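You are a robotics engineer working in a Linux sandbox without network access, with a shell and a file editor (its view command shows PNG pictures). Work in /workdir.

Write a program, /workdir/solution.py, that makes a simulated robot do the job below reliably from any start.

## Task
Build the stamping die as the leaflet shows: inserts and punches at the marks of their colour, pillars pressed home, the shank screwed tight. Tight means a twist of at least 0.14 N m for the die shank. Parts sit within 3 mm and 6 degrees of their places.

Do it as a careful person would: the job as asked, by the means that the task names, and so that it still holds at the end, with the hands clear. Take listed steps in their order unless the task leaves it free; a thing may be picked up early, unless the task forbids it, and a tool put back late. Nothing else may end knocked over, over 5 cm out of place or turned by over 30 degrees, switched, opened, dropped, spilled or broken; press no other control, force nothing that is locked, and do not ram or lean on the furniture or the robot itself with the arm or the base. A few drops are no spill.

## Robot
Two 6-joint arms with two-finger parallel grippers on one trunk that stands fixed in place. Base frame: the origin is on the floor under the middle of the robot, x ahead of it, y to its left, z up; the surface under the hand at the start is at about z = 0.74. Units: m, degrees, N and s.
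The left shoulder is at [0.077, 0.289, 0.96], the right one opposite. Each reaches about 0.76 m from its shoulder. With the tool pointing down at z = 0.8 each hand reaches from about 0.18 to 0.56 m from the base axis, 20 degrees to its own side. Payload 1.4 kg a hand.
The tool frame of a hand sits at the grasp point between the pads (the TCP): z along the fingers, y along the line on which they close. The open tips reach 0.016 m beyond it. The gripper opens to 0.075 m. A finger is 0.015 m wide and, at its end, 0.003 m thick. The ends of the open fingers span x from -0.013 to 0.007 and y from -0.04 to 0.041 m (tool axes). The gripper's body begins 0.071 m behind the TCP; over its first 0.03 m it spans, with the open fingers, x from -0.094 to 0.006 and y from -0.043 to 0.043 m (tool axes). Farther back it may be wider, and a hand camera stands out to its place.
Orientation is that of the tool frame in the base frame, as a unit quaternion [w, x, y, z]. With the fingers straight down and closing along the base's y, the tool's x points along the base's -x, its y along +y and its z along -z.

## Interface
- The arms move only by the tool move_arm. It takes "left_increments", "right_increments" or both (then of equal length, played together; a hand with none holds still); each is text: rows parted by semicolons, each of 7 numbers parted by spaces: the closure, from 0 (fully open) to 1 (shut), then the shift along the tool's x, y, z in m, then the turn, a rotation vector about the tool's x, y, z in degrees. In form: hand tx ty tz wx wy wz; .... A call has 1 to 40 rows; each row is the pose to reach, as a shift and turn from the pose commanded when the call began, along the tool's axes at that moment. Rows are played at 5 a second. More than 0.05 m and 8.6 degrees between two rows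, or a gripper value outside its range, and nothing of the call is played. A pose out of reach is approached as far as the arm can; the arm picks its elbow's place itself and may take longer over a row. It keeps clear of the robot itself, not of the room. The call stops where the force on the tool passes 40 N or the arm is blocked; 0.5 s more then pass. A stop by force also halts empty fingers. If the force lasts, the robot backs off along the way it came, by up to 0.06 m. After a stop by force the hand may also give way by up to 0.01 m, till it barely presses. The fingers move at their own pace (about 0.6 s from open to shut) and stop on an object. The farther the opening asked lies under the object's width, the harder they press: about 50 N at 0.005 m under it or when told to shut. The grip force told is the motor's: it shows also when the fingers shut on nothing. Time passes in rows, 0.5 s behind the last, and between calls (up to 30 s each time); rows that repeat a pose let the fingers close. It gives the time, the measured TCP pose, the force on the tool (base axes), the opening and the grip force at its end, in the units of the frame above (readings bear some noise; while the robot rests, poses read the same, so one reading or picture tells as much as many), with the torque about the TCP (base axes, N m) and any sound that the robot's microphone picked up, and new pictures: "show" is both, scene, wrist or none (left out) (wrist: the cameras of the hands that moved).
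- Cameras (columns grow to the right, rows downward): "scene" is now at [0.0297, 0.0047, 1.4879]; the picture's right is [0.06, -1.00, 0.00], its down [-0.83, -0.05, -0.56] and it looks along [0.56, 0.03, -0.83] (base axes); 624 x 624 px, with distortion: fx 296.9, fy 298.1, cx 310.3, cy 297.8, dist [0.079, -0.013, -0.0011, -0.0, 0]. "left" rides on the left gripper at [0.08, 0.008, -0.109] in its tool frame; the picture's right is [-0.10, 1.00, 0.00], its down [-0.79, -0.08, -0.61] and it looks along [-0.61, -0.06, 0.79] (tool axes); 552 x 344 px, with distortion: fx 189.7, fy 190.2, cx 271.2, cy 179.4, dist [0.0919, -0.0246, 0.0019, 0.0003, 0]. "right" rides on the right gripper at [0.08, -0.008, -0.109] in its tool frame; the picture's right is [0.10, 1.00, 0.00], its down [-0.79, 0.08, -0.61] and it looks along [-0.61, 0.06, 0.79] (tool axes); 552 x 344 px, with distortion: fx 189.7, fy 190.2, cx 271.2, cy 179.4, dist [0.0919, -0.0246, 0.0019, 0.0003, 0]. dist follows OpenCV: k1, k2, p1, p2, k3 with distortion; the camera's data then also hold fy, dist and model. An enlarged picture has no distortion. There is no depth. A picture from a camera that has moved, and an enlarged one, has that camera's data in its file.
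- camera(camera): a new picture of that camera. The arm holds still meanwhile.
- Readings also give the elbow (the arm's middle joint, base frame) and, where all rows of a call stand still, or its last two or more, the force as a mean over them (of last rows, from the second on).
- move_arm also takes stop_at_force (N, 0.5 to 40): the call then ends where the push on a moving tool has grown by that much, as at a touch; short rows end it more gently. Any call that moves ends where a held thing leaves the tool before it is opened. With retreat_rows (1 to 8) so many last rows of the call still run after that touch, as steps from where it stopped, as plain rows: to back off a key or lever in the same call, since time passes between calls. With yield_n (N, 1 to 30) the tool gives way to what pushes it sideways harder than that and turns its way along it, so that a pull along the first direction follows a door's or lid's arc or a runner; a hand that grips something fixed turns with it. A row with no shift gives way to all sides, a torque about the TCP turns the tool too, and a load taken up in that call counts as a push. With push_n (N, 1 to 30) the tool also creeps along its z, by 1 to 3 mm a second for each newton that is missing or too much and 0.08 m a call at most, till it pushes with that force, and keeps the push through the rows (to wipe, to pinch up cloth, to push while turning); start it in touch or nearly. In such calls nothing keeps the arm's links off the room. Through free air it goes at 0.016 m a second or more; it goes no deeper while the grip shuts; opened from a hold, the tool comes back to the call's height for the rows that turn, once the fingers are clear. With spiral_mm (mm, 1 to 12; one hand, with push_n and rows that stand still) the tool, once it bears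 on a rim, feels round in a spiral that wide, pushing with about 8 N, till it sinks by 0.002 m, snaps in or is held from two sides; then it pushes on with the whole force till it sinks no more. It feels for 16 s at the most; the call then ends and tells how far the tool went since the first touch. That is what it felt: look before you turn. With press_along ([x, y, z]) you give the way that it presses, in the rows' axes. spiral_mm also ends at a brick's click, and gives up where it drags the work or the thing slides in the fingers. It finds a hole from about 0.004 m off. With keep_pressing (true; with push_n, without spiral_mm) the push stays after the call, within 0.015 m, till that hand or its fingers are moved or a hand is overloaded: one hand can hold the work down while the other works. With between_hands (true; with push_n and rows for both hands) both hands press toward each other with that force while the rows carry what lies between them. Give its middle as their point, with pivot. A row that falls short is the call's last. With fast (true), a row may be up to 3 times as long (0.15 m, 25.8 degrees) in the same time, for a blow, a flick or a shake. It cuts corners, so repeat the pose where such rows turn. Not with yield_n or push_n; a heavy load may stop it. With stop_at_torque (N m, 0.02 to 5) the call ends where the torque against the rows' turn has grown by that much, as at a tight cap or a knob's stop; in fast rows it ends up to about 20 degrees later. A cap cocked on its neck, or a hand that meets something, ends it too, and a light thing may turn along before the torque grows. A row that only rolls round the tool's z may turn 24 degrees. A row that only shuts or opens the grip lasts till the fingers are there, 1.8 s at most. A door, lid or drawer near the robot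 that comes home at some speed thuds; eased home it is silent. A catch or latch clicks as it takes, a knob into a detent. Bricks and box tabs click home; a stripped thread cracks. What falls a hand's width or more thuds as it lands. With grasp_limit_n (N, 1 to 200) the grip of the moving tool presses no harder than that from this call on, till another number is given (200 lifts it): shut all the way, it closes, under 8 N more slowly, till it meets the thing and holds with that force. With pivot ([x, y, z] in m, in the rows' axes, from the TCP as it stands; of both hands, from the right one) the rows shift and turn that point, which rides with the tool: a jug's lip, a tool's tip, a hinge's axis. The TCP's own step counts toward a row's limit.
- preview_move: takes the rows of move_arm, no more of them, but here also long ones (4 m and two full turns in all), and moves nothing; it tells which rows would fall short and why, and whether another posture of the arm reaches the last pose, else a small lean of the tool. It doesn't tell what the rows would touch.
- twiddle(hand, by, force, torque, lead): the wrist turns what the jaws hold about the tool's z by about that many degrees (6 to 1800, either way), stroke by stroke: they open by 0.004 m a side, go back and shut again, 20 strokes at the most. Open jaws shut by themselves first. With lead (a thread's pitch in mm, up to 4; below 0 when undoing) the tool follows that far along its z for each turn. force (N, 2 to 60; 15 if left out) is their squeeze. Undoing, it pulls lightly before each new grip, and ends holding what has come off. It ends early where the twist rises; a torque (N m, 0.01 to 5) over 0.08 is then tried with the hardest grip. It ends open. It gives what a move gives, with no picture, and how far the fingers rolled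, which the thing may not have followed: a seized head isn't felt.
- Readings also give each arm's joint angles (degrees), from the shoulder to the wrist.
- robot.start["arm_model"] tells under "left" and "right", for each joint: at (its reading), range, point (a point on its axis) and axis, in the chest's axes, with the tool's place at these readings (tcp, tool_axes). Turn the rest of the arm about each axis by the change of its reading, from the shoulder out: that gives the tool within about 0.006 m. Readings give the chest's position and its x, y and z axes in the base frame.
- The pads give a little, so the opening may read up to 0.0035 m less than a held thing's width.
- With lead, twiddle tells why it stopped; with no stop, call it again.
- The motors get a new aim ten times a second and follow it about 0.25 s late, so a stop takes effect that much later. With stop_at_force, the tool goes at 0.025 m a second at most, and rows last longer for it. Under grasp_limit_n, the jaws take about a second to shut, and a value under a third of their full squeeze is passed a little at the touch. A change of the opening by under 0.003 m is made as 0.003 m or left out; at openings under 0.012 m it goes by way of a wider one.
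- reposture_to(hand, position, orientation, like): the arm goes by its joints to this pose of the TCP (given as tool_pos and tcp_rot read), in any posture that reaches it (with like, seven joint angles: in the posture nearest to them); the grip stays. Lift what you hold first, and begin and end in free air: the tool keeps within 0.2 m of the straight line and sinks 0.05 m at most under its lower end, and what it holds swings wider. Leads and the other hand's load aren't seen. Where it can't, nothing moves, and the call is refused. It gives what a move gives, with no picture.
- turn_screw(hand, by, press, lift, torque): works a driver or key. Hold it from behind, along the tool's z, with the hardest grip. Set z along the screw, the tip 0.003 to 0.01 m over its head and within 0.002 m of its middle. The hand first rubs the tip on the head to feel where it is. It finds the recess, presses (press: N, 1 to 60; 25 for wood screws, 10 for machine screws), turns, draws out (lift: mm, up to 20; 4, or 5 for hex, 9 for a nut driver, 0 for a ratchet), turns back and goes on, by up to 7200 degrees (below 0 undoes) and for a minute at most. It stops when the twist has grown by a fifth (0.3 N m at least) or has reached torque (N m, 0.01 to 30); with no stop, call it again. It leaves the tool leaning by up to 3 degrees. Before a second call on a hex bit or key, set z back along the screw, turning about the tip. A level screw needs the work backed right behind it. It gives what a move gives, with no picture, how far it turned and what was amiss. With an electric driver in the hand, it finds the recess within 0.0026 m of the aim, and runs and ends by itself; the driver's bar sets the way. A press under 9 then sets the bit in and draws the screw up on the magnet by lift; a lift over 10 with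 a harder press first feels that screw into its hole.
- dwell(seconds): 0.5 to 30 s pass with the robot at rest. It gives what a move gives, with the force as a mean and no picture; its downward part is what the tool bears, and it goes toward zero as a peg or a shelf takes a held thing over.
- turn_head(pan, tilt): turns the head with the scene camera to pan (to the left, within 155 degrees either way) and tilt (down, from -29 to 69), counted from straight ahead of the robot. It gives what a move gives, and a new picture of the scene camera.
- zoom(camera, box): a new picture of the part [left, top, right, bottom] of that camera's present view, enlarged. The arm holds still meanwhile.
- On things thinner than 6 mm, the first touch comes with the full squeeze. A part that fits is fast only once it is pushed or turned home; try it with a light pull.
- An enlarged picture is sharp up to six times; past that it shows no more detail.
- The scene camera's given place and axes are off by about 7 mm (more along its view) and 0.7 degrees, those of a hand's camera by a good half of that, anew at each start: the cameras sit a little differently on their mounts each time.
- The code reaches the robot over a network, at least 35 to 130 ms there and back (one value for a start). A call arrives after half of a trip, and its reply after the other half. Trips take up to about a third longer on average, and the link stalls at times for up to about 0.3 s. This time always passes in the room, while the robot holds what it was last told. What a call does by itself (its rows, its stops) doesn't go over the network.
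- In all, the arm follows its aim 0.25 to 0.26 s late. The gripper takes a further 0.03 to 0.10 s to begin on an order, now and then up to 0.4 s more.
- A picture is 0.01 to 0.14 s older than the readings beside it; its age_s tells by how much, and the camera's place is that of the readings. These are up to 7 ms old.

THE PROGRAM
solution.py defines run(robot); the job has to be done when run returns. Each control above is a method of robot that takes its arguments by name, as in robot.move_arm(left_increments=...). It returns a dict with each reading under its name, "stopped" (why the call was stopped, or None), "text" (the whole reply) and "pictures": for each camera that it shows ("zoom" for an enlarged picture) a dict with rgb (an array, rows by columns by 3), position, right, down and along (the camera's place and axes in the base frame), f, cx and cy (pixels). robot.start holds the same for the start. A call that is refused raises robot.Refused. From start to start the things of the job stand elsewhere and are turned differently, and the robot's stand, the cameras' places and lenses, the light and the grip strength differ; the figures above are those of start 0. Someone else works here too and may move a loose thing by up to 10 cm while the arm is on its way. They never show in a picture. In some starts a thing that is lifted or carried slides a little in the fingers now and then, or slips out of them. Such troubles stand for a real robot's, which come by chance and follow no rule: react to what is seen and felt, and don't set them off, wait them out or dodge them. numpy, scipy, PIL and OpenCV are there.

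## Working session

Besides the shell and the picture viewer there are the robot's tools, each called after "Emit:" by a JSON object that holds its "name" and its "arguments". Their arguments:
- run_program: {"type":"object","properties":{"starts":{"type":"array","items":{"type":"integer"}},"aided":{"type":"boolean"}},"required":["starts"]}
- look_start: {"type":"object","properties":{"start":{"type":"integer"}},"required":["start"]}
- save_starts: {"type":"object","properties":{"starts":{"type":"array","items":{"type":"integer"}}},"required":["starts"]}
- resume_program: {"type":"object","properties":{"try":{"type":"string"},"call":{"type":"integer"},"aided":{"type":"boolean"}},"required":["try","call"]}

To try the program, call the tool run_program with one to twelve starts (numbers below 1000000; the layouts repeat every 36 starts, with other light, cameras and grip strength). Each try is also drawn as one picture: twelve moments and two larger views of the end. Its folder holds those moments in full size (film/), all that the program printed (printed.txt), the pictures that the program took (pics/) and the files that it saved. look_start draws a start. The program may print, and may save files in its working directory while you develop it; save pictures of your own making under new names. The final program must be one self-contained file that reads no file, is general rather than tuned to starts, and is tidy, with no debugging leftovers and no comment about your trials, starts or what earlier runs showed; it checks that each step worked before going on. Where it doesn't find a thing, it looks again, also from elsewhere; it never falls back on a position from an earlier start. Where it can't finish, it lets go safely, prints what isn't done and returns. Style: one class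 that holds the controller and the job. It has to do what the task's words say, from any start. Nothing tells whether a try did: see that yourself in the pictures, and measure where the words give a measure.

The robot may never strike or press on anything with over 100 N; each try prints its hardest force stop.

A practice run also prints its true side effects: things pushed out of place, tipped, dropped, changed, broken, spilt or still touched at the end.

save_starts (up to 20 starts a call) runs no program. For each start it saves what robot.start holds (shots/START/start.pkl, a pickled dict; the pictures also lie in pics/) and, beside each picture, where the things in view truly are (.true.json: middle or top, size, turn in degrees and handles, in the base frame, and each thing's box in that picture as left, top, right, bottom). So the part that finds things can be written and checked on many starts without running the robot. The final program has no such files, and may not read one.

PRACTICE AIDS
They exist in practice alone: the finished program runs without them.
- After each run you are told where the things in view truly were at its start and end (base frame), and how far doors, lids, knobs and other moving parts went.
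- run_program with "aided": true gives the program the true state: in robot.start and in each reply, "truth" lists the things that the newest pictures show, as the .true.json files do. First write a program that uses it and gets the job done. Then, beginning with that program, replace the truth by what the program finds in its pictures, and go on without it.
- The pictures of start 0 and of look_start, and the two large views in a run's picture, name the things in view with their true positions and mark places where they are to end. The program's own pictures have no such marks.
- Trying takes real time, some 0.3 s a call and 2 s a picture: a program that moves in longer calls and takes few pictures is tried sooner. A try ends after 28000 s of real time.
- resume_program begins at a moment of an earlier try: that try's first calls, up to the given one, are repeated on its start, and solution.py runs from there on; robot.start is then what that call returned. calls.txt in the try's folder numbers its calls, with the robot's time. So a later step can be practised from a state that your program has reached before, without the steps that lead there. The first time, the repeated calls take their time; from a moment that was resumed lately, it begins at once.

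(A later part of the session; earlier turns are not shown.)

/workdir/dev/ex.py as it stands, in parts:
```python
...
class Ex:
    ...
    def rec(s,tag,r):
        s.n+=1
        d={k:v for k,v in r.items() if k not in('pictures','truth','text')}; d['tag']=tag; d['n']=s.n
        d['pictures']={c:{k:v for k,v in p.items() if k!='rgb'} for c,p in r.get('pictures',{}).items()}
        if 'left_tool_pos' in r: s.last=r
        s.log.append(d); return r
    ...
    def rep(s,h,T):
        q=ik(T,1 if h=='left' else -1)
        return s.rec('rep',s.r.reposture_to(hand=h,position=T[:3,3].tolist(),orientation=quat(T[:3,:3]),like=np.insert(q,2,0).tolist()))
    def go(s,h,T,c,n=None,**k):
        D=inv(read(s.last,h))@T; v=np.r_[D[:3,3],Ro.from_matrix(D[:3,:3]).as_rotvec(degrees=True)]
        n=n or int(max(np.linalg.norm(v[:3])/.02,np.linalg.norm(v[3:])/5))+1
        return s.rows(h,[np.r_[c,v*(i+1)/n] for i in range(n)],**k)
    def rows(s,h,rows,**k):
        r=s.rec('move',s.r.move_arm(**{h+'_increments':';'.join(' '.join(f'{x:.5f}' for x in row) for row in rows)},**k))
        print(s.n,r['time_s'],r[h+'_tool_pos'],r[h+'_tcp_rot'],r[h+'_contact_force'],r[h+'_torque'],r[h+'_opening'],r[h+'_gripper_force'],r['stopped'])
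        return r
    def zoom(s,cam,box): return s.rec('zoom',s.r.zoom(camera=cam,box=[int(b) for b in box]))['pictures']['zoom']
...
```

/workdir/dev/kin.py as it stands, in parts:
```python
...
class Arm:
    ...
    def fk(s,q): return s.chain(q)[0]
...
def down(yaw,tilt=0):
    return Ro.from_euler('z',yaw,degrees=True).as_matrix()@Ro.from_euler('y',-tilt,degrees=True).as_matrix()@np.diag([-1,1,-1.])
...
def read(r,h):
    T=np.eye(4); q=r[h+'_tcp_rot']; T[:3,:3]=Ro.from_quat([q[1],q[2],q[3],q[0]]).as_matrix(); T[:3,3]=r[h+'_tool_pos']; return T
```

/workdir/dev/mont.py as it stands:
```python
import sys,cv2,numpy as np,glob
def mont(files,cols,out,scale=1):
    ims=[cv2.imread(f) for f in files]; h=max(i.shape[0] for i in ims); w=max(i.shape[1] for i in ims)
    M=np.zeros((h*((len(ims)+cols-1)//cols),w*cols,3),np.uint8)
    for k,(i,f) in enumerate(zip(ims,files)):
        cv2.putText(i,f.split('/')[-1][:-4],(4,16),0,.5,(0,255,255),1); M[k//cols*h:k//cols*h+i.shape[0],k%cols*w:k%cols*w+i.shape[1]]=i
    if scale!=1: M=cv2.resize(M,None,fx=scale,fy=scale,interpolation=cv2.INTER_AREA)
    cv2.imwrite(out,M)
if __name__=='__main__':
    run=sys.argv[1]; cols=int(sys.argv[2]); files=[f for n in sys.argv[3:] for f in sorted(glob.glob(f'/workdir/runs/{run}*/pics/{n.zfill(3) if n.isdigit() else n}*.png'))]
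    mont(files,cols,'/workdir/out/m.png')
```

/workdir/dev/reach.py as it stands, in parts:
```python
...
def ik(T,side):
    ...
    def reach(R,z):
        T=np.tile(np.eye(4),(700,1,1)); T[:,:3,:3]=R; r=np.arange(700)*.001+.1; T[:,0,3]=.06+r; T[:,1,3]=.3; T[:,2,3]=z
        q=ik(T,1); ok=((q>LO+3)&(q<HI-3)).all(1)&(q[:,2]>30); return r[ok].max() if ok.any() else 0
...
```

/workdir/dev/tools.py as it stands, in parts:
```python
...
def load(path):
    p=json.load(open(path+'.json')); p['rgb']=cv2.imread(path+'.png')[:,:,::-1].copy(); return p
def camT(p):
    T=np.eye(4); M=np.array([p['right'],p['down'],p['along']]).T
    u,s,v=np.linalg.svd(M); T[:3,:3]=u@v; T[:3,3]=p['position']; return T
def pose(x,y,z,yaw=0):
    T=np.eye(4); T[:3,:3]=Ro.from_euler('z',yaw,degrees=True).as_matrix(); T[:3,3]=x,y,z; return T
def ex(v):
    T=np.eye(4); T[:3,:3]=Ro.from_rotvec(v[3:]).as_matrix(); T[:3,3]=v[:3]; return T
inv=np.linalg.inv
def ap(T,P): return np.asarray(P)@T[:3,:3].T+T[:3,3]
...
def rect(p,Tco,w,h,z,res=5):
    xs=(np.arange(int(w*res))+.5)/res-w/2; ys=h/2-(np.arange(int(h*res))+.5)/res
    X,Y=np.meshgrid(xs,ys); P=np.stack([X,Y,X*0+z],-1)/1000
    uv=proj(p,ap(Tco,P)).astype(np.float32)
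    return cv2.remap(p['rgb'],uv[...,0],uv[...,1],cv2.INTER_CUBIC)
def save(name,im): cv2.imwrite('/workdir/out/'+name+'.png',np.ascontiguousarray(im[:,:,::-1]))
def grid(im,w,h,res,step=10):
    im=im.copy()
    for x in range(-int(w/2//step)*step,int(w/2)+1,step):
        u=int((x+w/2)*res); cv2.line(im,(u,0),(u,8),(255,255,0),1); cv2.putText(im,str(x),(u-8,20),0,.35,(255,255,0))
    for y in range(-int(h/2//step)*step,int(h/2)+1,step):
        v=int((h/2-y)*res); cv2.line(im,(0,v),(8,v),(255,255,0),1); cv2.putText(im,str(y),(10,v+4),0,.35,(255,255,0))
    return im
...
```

View /workdir/out/r.png

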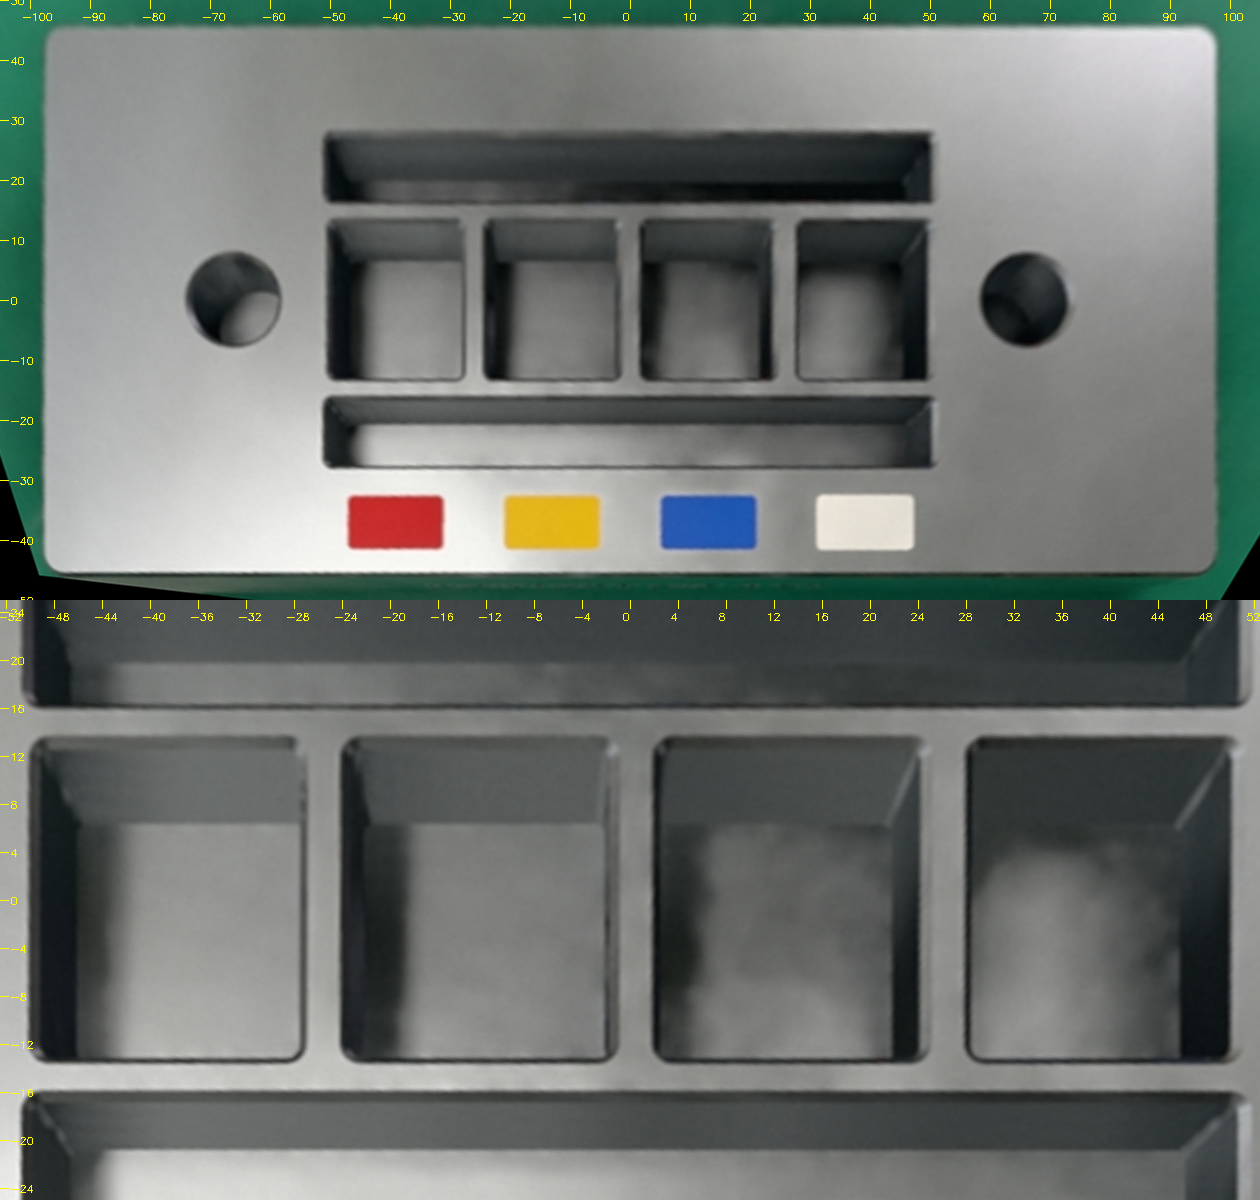

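View /workdir/out/r2.png

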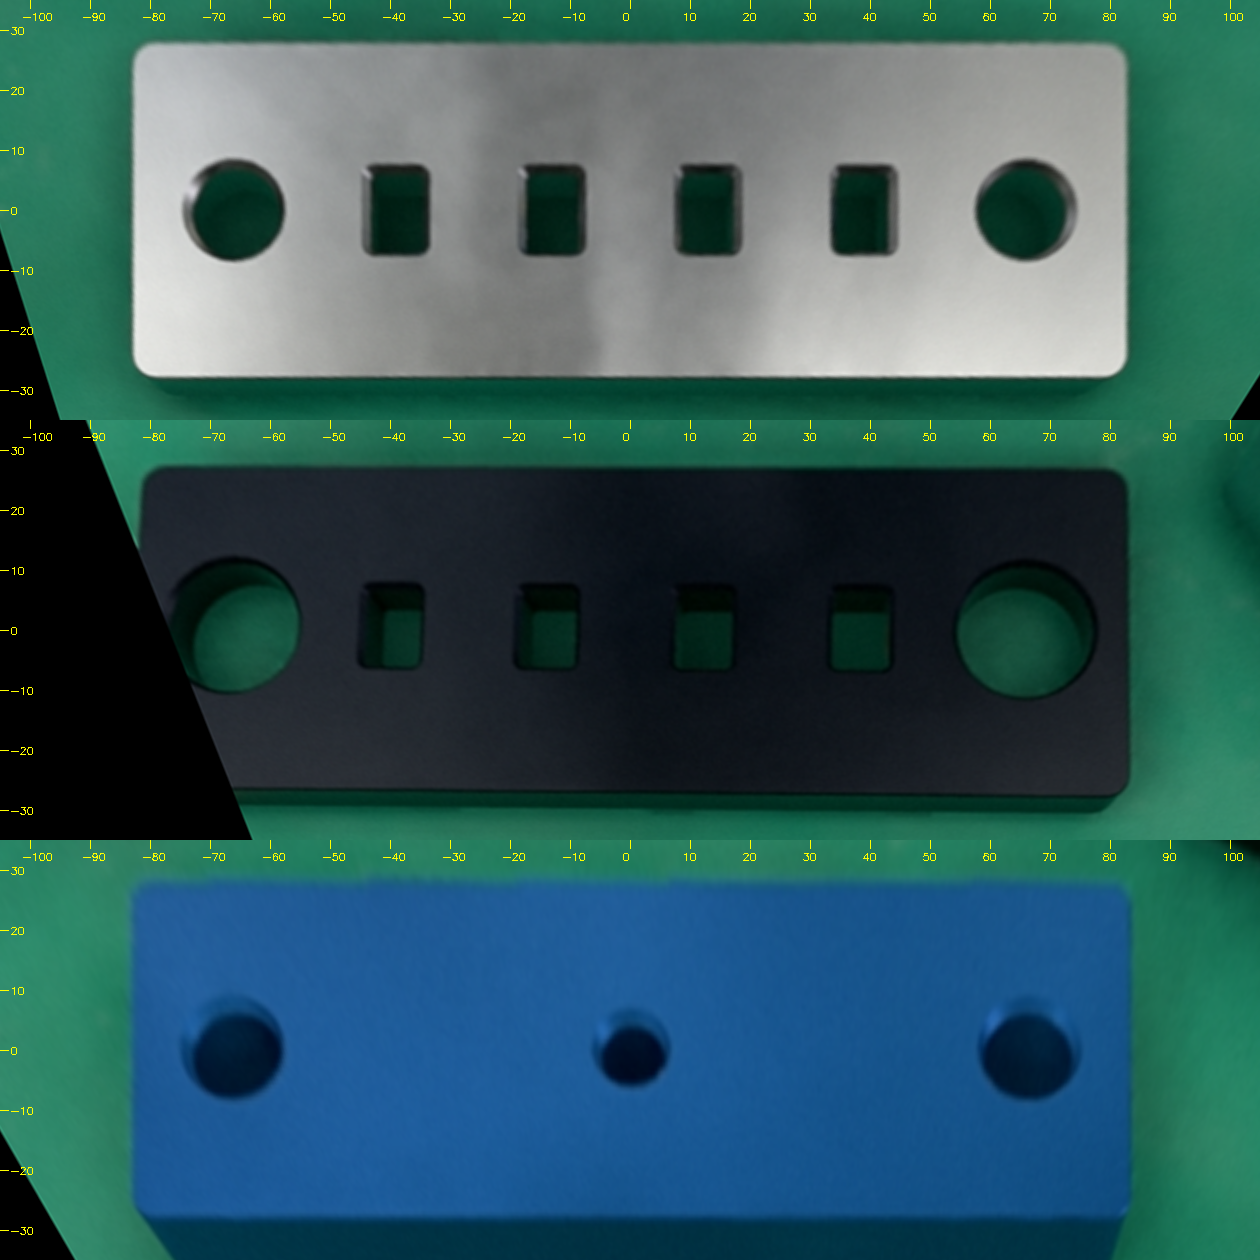

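```bash
cd /workdir/dev; cat > cal0.py <<'EOF'
from tools import *; from kin import *; from reach import ik; import pickle
st=pickle.load(open('/workdir/runs/005_start0/log.pkl','rb'))[0]; out=pickle.load(open('/workdir/out/005_start0.pkl','rb'))
ARM={h:Arm(st['arm_model'][h]) for h in('left','right')}
def model(h,q,Cr,x):
    A=ARM[h]; F=A.fk(q); return A.fk(q+x[:6])@ex(np.r_[x[6:9]/1000,np.radians(x[9:12])])@inv(F)@Cr
def f(x):
    r=[]; B=pose(.366+x[24]/1000,.093+x[25]/1000,x[27]/1000,x[26])@pose(-.366,-.093,0)
    for h,l,C,g in out:
        if g<.4: continue
        q=np.array(l[h+'_joint angles'])[IDX]; E=inv(model(h,q,camT(l['pictures'][h]),x[:12] if h=='left' else x[12:24]))@B@C
        r+=list(ap(E,[0,0,.2])*1000-[0,0,200])+list(4*Ro.from_matrix(E[:3,:3]).as_rotvec(degrees=True))
    return np.r_[r,x[:24]*.1,x[24:]*2]
try: X=np.load('/workdir/out/cal0.npy')
except Exception:
    X=least_squares(f,np.zeros(28),loss='soft_l1',f_scale=.7).x; np.save('/workdir/out/cal0.npy',X); print(X.round(2))
MN={h:inv(read(st,h))@camT(st['pictures'][h]) for h in ARM}
def truecam(h,p):
    Cr=camT(p); q=ik(Cr@inv(MN[h]),1 if h=='left' else -1)
    return model(h,q,Cr,X[:12] if h=='left' else X[12:24])
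EOF
cat > m3.py <<'EOF'
from cal0 import *
np.set_printoptions(precision=2,suppress=True,linewidth=170)
R='/workdir/runs/006_start0/pics/'
def ray(p,C,u,v): d=C[:3,:3]@[(u-p['cx'])/p['f'],(v-p['cy'])/p['f'],1]; return d/np.linalg.norm(d)
def side(p,C,x,y0,w=330,h=130,res=5):
    T=np.eye(4); T[:3,:3]=[[0,0,-1],[-1,0,0],[0,1,0]]; T[:3,3]=x,y0,.74+h/2000
    return grid(rect(p,inv(C)@T,w,h,0,res),w,h,res)
ims=[]
p=load(R+'060_zoom'); C=truecam('right',p); ims.append(side(p,C,.54,-.24))
p=load(R+'056_zoom'); C=truecam('right',p); ims.append(side(p,C,.54,-.24))
save('r',np.vstack(ims))
p=load('/workdir/runs/003_start0/pics/011_zoom'); C=camT(p)
p=load(R+'060_zoom'); C=truecam('right',p)
save('r2',np.vstack([grid(rect(p,inv(C)@pose(.54,-.24,.74,-90),330,80,z,5),330,80,5) for z in(3,26)]))
EOF
python3 m3.py
```

```text
[-0.31 -0.34  0.73 -0.67 -1.   -0.81  0.24  1.05 -0.83 -0.43 -0.05  0.02
 -0.1   0.18  0.56 -0.13  0.26  0.84 -4.54  0.14  0.99  0.07 -0.04  0.74
 -0.39  0.16  0.1  -0.1 ]
```

View /workdir/out/r.png

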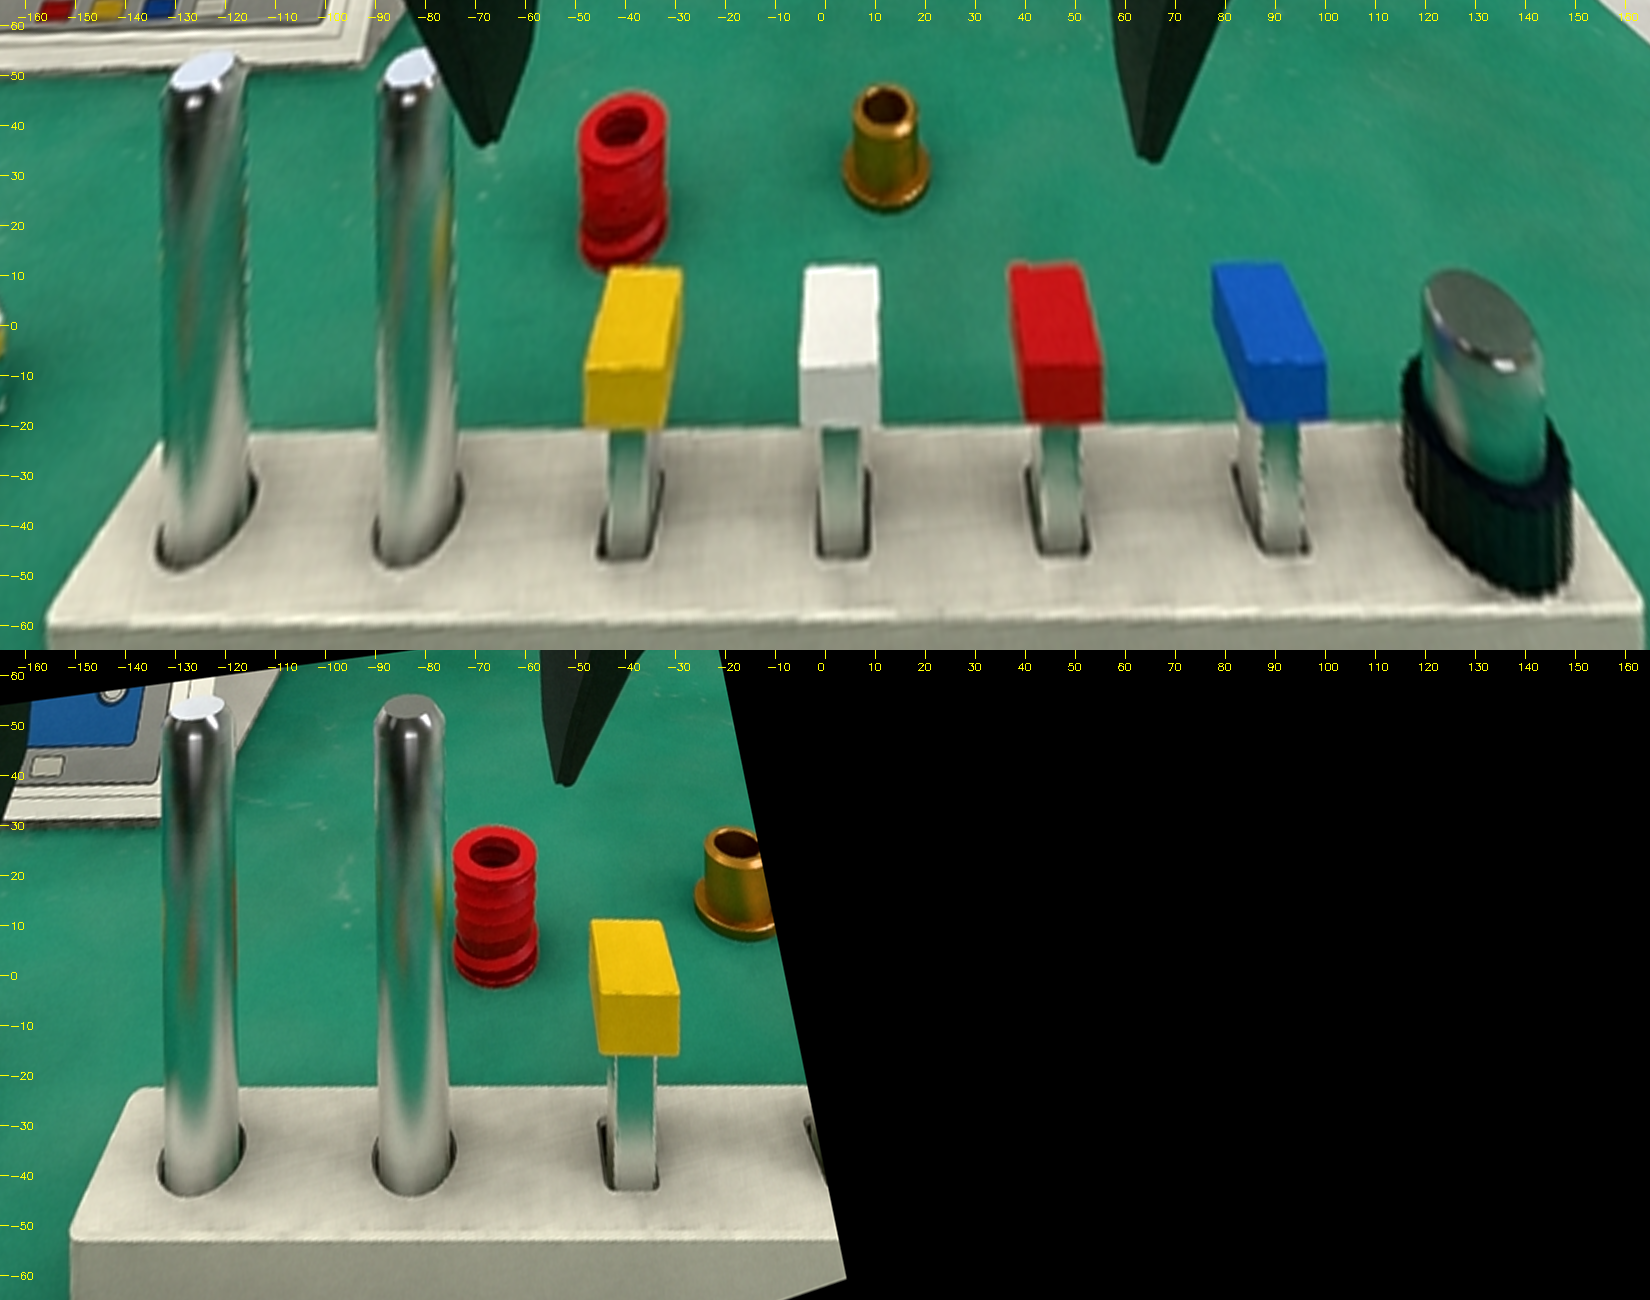

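View /workdir/out/r2.png

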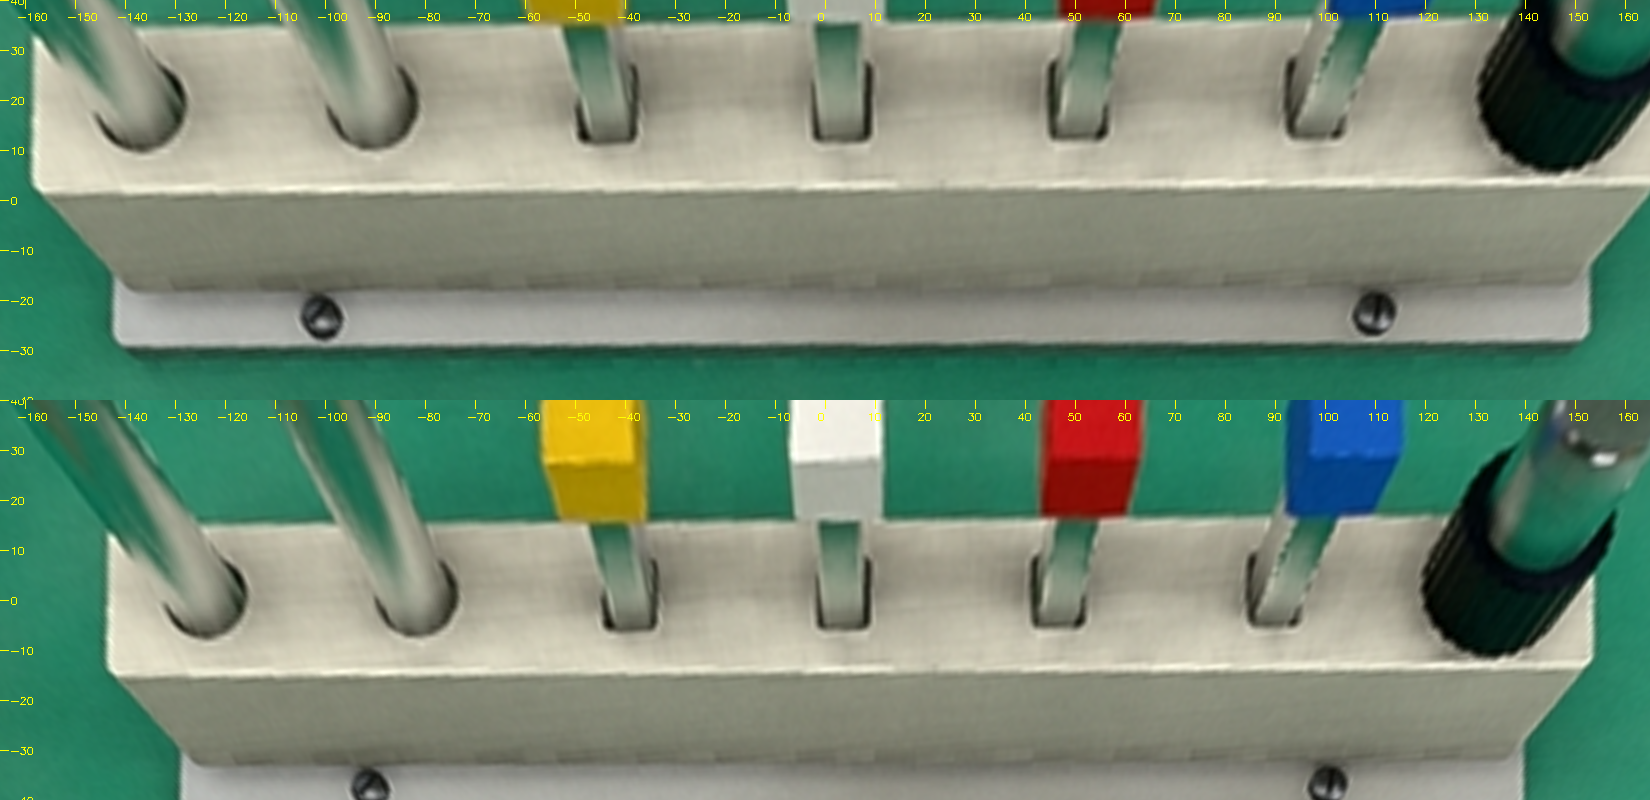

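```bash
cd /workdir
cat > solution.py <<'EOF'
import sys; sys.path.insert(0,'/workdir/dev')
from ex import *
from cal0 import ARM,X
def run(robot):
    e=Ex(robot); h='left'
    def cmd(T):
        return ARM[h].fk(ik(T,1)-X[:6])
    T=e.T([.366,.093,.785],32); e.rep(h,cmd(T)); e.go(h,cmd(T),.46); e.go(h,cmd(T),.46,show='wrist')
    T[2,3]=.768; e.go(h,cmd(T),.46,n=4,stop_at_force=8); e.go(h,cmd(T),.46,show='wrist')
    e.rows(h,[[1,0,0,0,0,0,0]]*4,show='wrist')
    for i in range(6): e.rows(h,[[1,0,0,-.005,0,0,0],[1,0,0,-.01,0,0,0],[1,0,0,-.01,0,0,0],[1,0,0,-.01,0,0,0]])
    e.zoom('scene',[200,250,380,430])
    T=read(e.last,h); T[1,3]+=.02; T[0,3]-=.06; T[:3,:3]=down(72); e.go(h,T,1,show='both')
    T[2,3]=.762; e.go(h,T,1,n=10); e.go(h,T,1)
    e.rows(h,[[.46,0,0,0,0,0,0]]*3)
    T[2,3]=.85; e.go(h,T,.46,show='both')
    e.save()
EOF
```

```text
(no output)
```

Emit:
{"name": "resume_program", "arguments": {"try": "006_start0", "call": 88, "aided": true}}

```text
start 0: the program ran to its end; ended at 72 s after 18 calls; force stops 0; side effects: none; picture: runs/007_start0/film.png
truly, at the start (base frame, m): die shoe middle [0.366, 0.093, 0.752], turned -148.0 degrees; strip guide middle [0.702, 0.436, 0.754], turned 39.0 degrees; die spring middle [0.634, -0.172, 0.756], turned -119.0 degrees; bronze bush middle [0.427, -0.047, 0.751], turned 161.0 degrees; strip guide middle [0.591, 0.126, 0.754], turned 46.0 degrees; die spring middle [0.408, -0.101, 0.756], turned 20.0 degrees; bronze bush middle [0.653, -0.251, 0.751], turned -141.0 degrees; pilot insert middle [0.343, -0.253, 0.752], turned 129.0 degrees; pilot punch middle [0.54, -0.282, 0.778], turned -90.0 degrees; slot insert middle [0.582, -0.015, 0.752], turned 54.0 degrees; slot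 punch middle [0.54, -0.199, 0.779], turned -90.0 degrees; form insert middle [0.407, -0.179, 0.752], turned 7.0 degrees; form punch middle [0.54, -0.324, 0.778], turned -90.0 degrees; parting insert middle [0.352, -0.135, 0.752], turned -119.0 degrees; parting punch middle [0.54, -0.24, 0.778], turned -90.0 degrees; stripper plate middle [0.302, 0.34, 0.745], turned -85.0 degrees
truly, at the end (base frame, m): die shoe middle [0.297, 0.125, 0.752], turned -109.0 degrees; strip guide middle [0.702, 0.436, 0.754], turned 39.0 degrees; die spring middle [0.634, -0.172, 0.756], turned -119.0 degrees; bronze bush middle [0.427, -0.047, 0.751], turned 161.0 degrees; strip guide middle [0.591, 0.126, 0.754], turned 46.0 degrees; die spring middle [0.408, -0.101, 0.756], turned 20.0 degrees; bronze bush middle [0.653, -0.251, 0.751], turned -141.0 degrees; pilot insert middle [0.343, -0.253, 0.752], turned 129.0 degrees; pilot punch middle [0.54, -0.282, 0.778], turned -90.0 degrees; slot insert middle [0.582, -0.015, 0.752], turned 54.0 degrees; slot punch middle [0.54, -0.199, 0.779], turned -90.0 degrees; form insert middle [0.407, -0.179, 0.752], turned 7.0 degrees; form punch middle [0.54, -0.324, 0.778], turned -90.0 degrees; parting insert middle [0.352, -0.135, 0.752], turned -119.0 degrees; parting punch middle [0.54, -0.24, 0.778], turned -90.0 degrees; stripper plate middle [0.302, 0.34, 0.745], turned -85.0 degrees
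2 50.5 [0.3683, 0.0923, 0.7855] [0.004, -0.279, 0.96, 0.008] [-0.6, 0.3, 0.0] [0.02, -0.02, -0.01] 0.041 0.1 None
3 51.3 [0.3679, 0.0916, 0.7858] [0.004, -0.279, 0.96, 0.008] [0.0, 0.2, -0.1] [0.0, 0.03, -0.02] 0.041 0.0 None
4 52.6 [0.3679, 0.0913, 0.769] [0.005, -0.279, 0.96, 0.007] [2.1, -1.4, 1.0] [0.0, -0.03, -0.03] 0.041 0.1 None
5 53.4 [0.3677, 0.093, 0.7677] [0.005, -0.28, 0.96, 0.007] [0.4, 0.5, 0.0] [0.01, -0.01, 0.0] 0.041 0.0 None
6 55.0 [0.368, 0.0927, 0.7674] [0.006, -0.281, 0.96, 0.006] [-0.4, -0.3, 1.7] [-0.17, -0.14, 0.03] 0.0331 49.9 None
7 56.4 [0.3673, 0.0933, 0.768] [0.005, -0.281, 0.96, 0.008] [1.2, -1.3, -3.4] [-0.22, 0.02, 0.02] 0.0331 49.3 None
8 57.7 [0.3667, 0.0931, 0.7683] [0.004, -0.28, 0.96, 0.008] [0.5, -0.7, -8.7] [-0.38, 0.04, 0.03] 0.0331 49.7 None
9 59.1 [0.3667, 0.0929, 0.7691] [0.005, -0.28, 0.96, 0.009] [1.9, -0.8, -14.2] [-0.41, 0.07, -0.05] 0.0331 49.9 None
10 60.5 [0.3666, 0.0932, 0.7693] [0.004, -0.282, 0.959, 0.01] [0.5, -1.3, -19.7] [-0.57, 0.01, 0.01] 0.0331 50.3 None
11 61.8 [0.3642, 0.0975, 0.7712] [0.004, -0.286, 0.958, 0.025] [0.4, -1.3, -22.5] [-0.36, 0.04, 0.1] 0.0331 50.0 None
12 63.2 [0.3607, 0.1027, 0.7729] [0.001, -0.286, 0.957, 0.038] [-0.3, -0.4, -25.8] [-0.22, 0.04, 0.04] 0.0331 49.9 None
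14 65.6 [0.288, 0.1416, 0.7831] [0.009, -0.584, 0.81, 0.046] [2.5, -1.9, -28.0] [0.05, -0.04, 0.02] 0.0331 50.0 None
15 68.2 [0.296, 0.1272, 0.7688] [0.007, -0.588, 0.809, 0.013] [-0.2, 0.9, -22.7] [-0.04, -0.19, 0.0] 0.0331 50.0 None
16 69.0 [0.2991, 0.1238, 0.7683] [0.001, -0.59, 0.807, 0.004] [-3.2, 2.6, -17.0] [0.17, -0.14, 0.14] 0.0331 50.0 None
17 70.4 [0.3206, 0.0917, 0.7962] [-0.021, -0.583, 0.809, -0.076] [-0.7, -0.1, 0.1] [0.05, -0.01, 0.0] 0.0401 0.1 None
18 71.8 [0.3027, 0.1188, 0.8513] [-0.005, -0.589, 0.808, -0.008] [0.1, -0.5, -0.6] [-0.01, -0.01, -0.01] 0.0401 0.1 None
```

```bash
cd /workdir
cat > solution.py <<'EOF'
import sys; sys.path.insert(0,'/workdir/dev')
from ex import *
def run(robot):
    e=Ex(robot); t0=time.time()
    park={'left':[0.15,0.55,1.0],'right':[0.15,-0.55,1.0]}
    for h in park: e.rep(h,e.T(park[h],0))
    e.rec('head',robot.turn_head(pan=0,tilt=55))
    for u in(30,215,400): e.zoom('scene',[u,215,u+210,425])
    for h in park: e.zoom(h,[200,140,344,230])
    rng=np.random.default_rng(0)
    for h,sd in(('right',-1),):
        A=Arm(robot.start['arm_model'][h]); T=e.T([.33,0,.9],45,10); e.rep(h,T); q0=ik(T,sd); qc=q0.copy()
        for i in range(40):
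            qn=q0+rng.normal(0,.6,6) if i%2 else qc+rng.normal(0,.3,6)
            mode=0 if i<20 else 1
            if mode==0: Q=[qn,qn]
            else: Q=[qn+np.array([.4,1,1,.8,.8,.8])*a for a in(1,-.75,.55,-.35,.2,0)]
            rows=[]
            for q in Q:
                D=inv(T)@A.fk(q); rows.append(np.r_[0,D[:3,3],Ro.from_matrix(D[:3,:3]).as_rotvec(degrees=True)])
            e.rec('mv',robot.move_arm(**{h+'_increments':';'.join(' '.join(f'{x:.6f}' for x in row) for row in rows)}))
            T=A.fk(qn); qc=qn; e.log[-1].update(qc=qc,mode=mode,h=h)
    e.save(); print(time.time()-t0)
EOF
```

```text
(no output)
```

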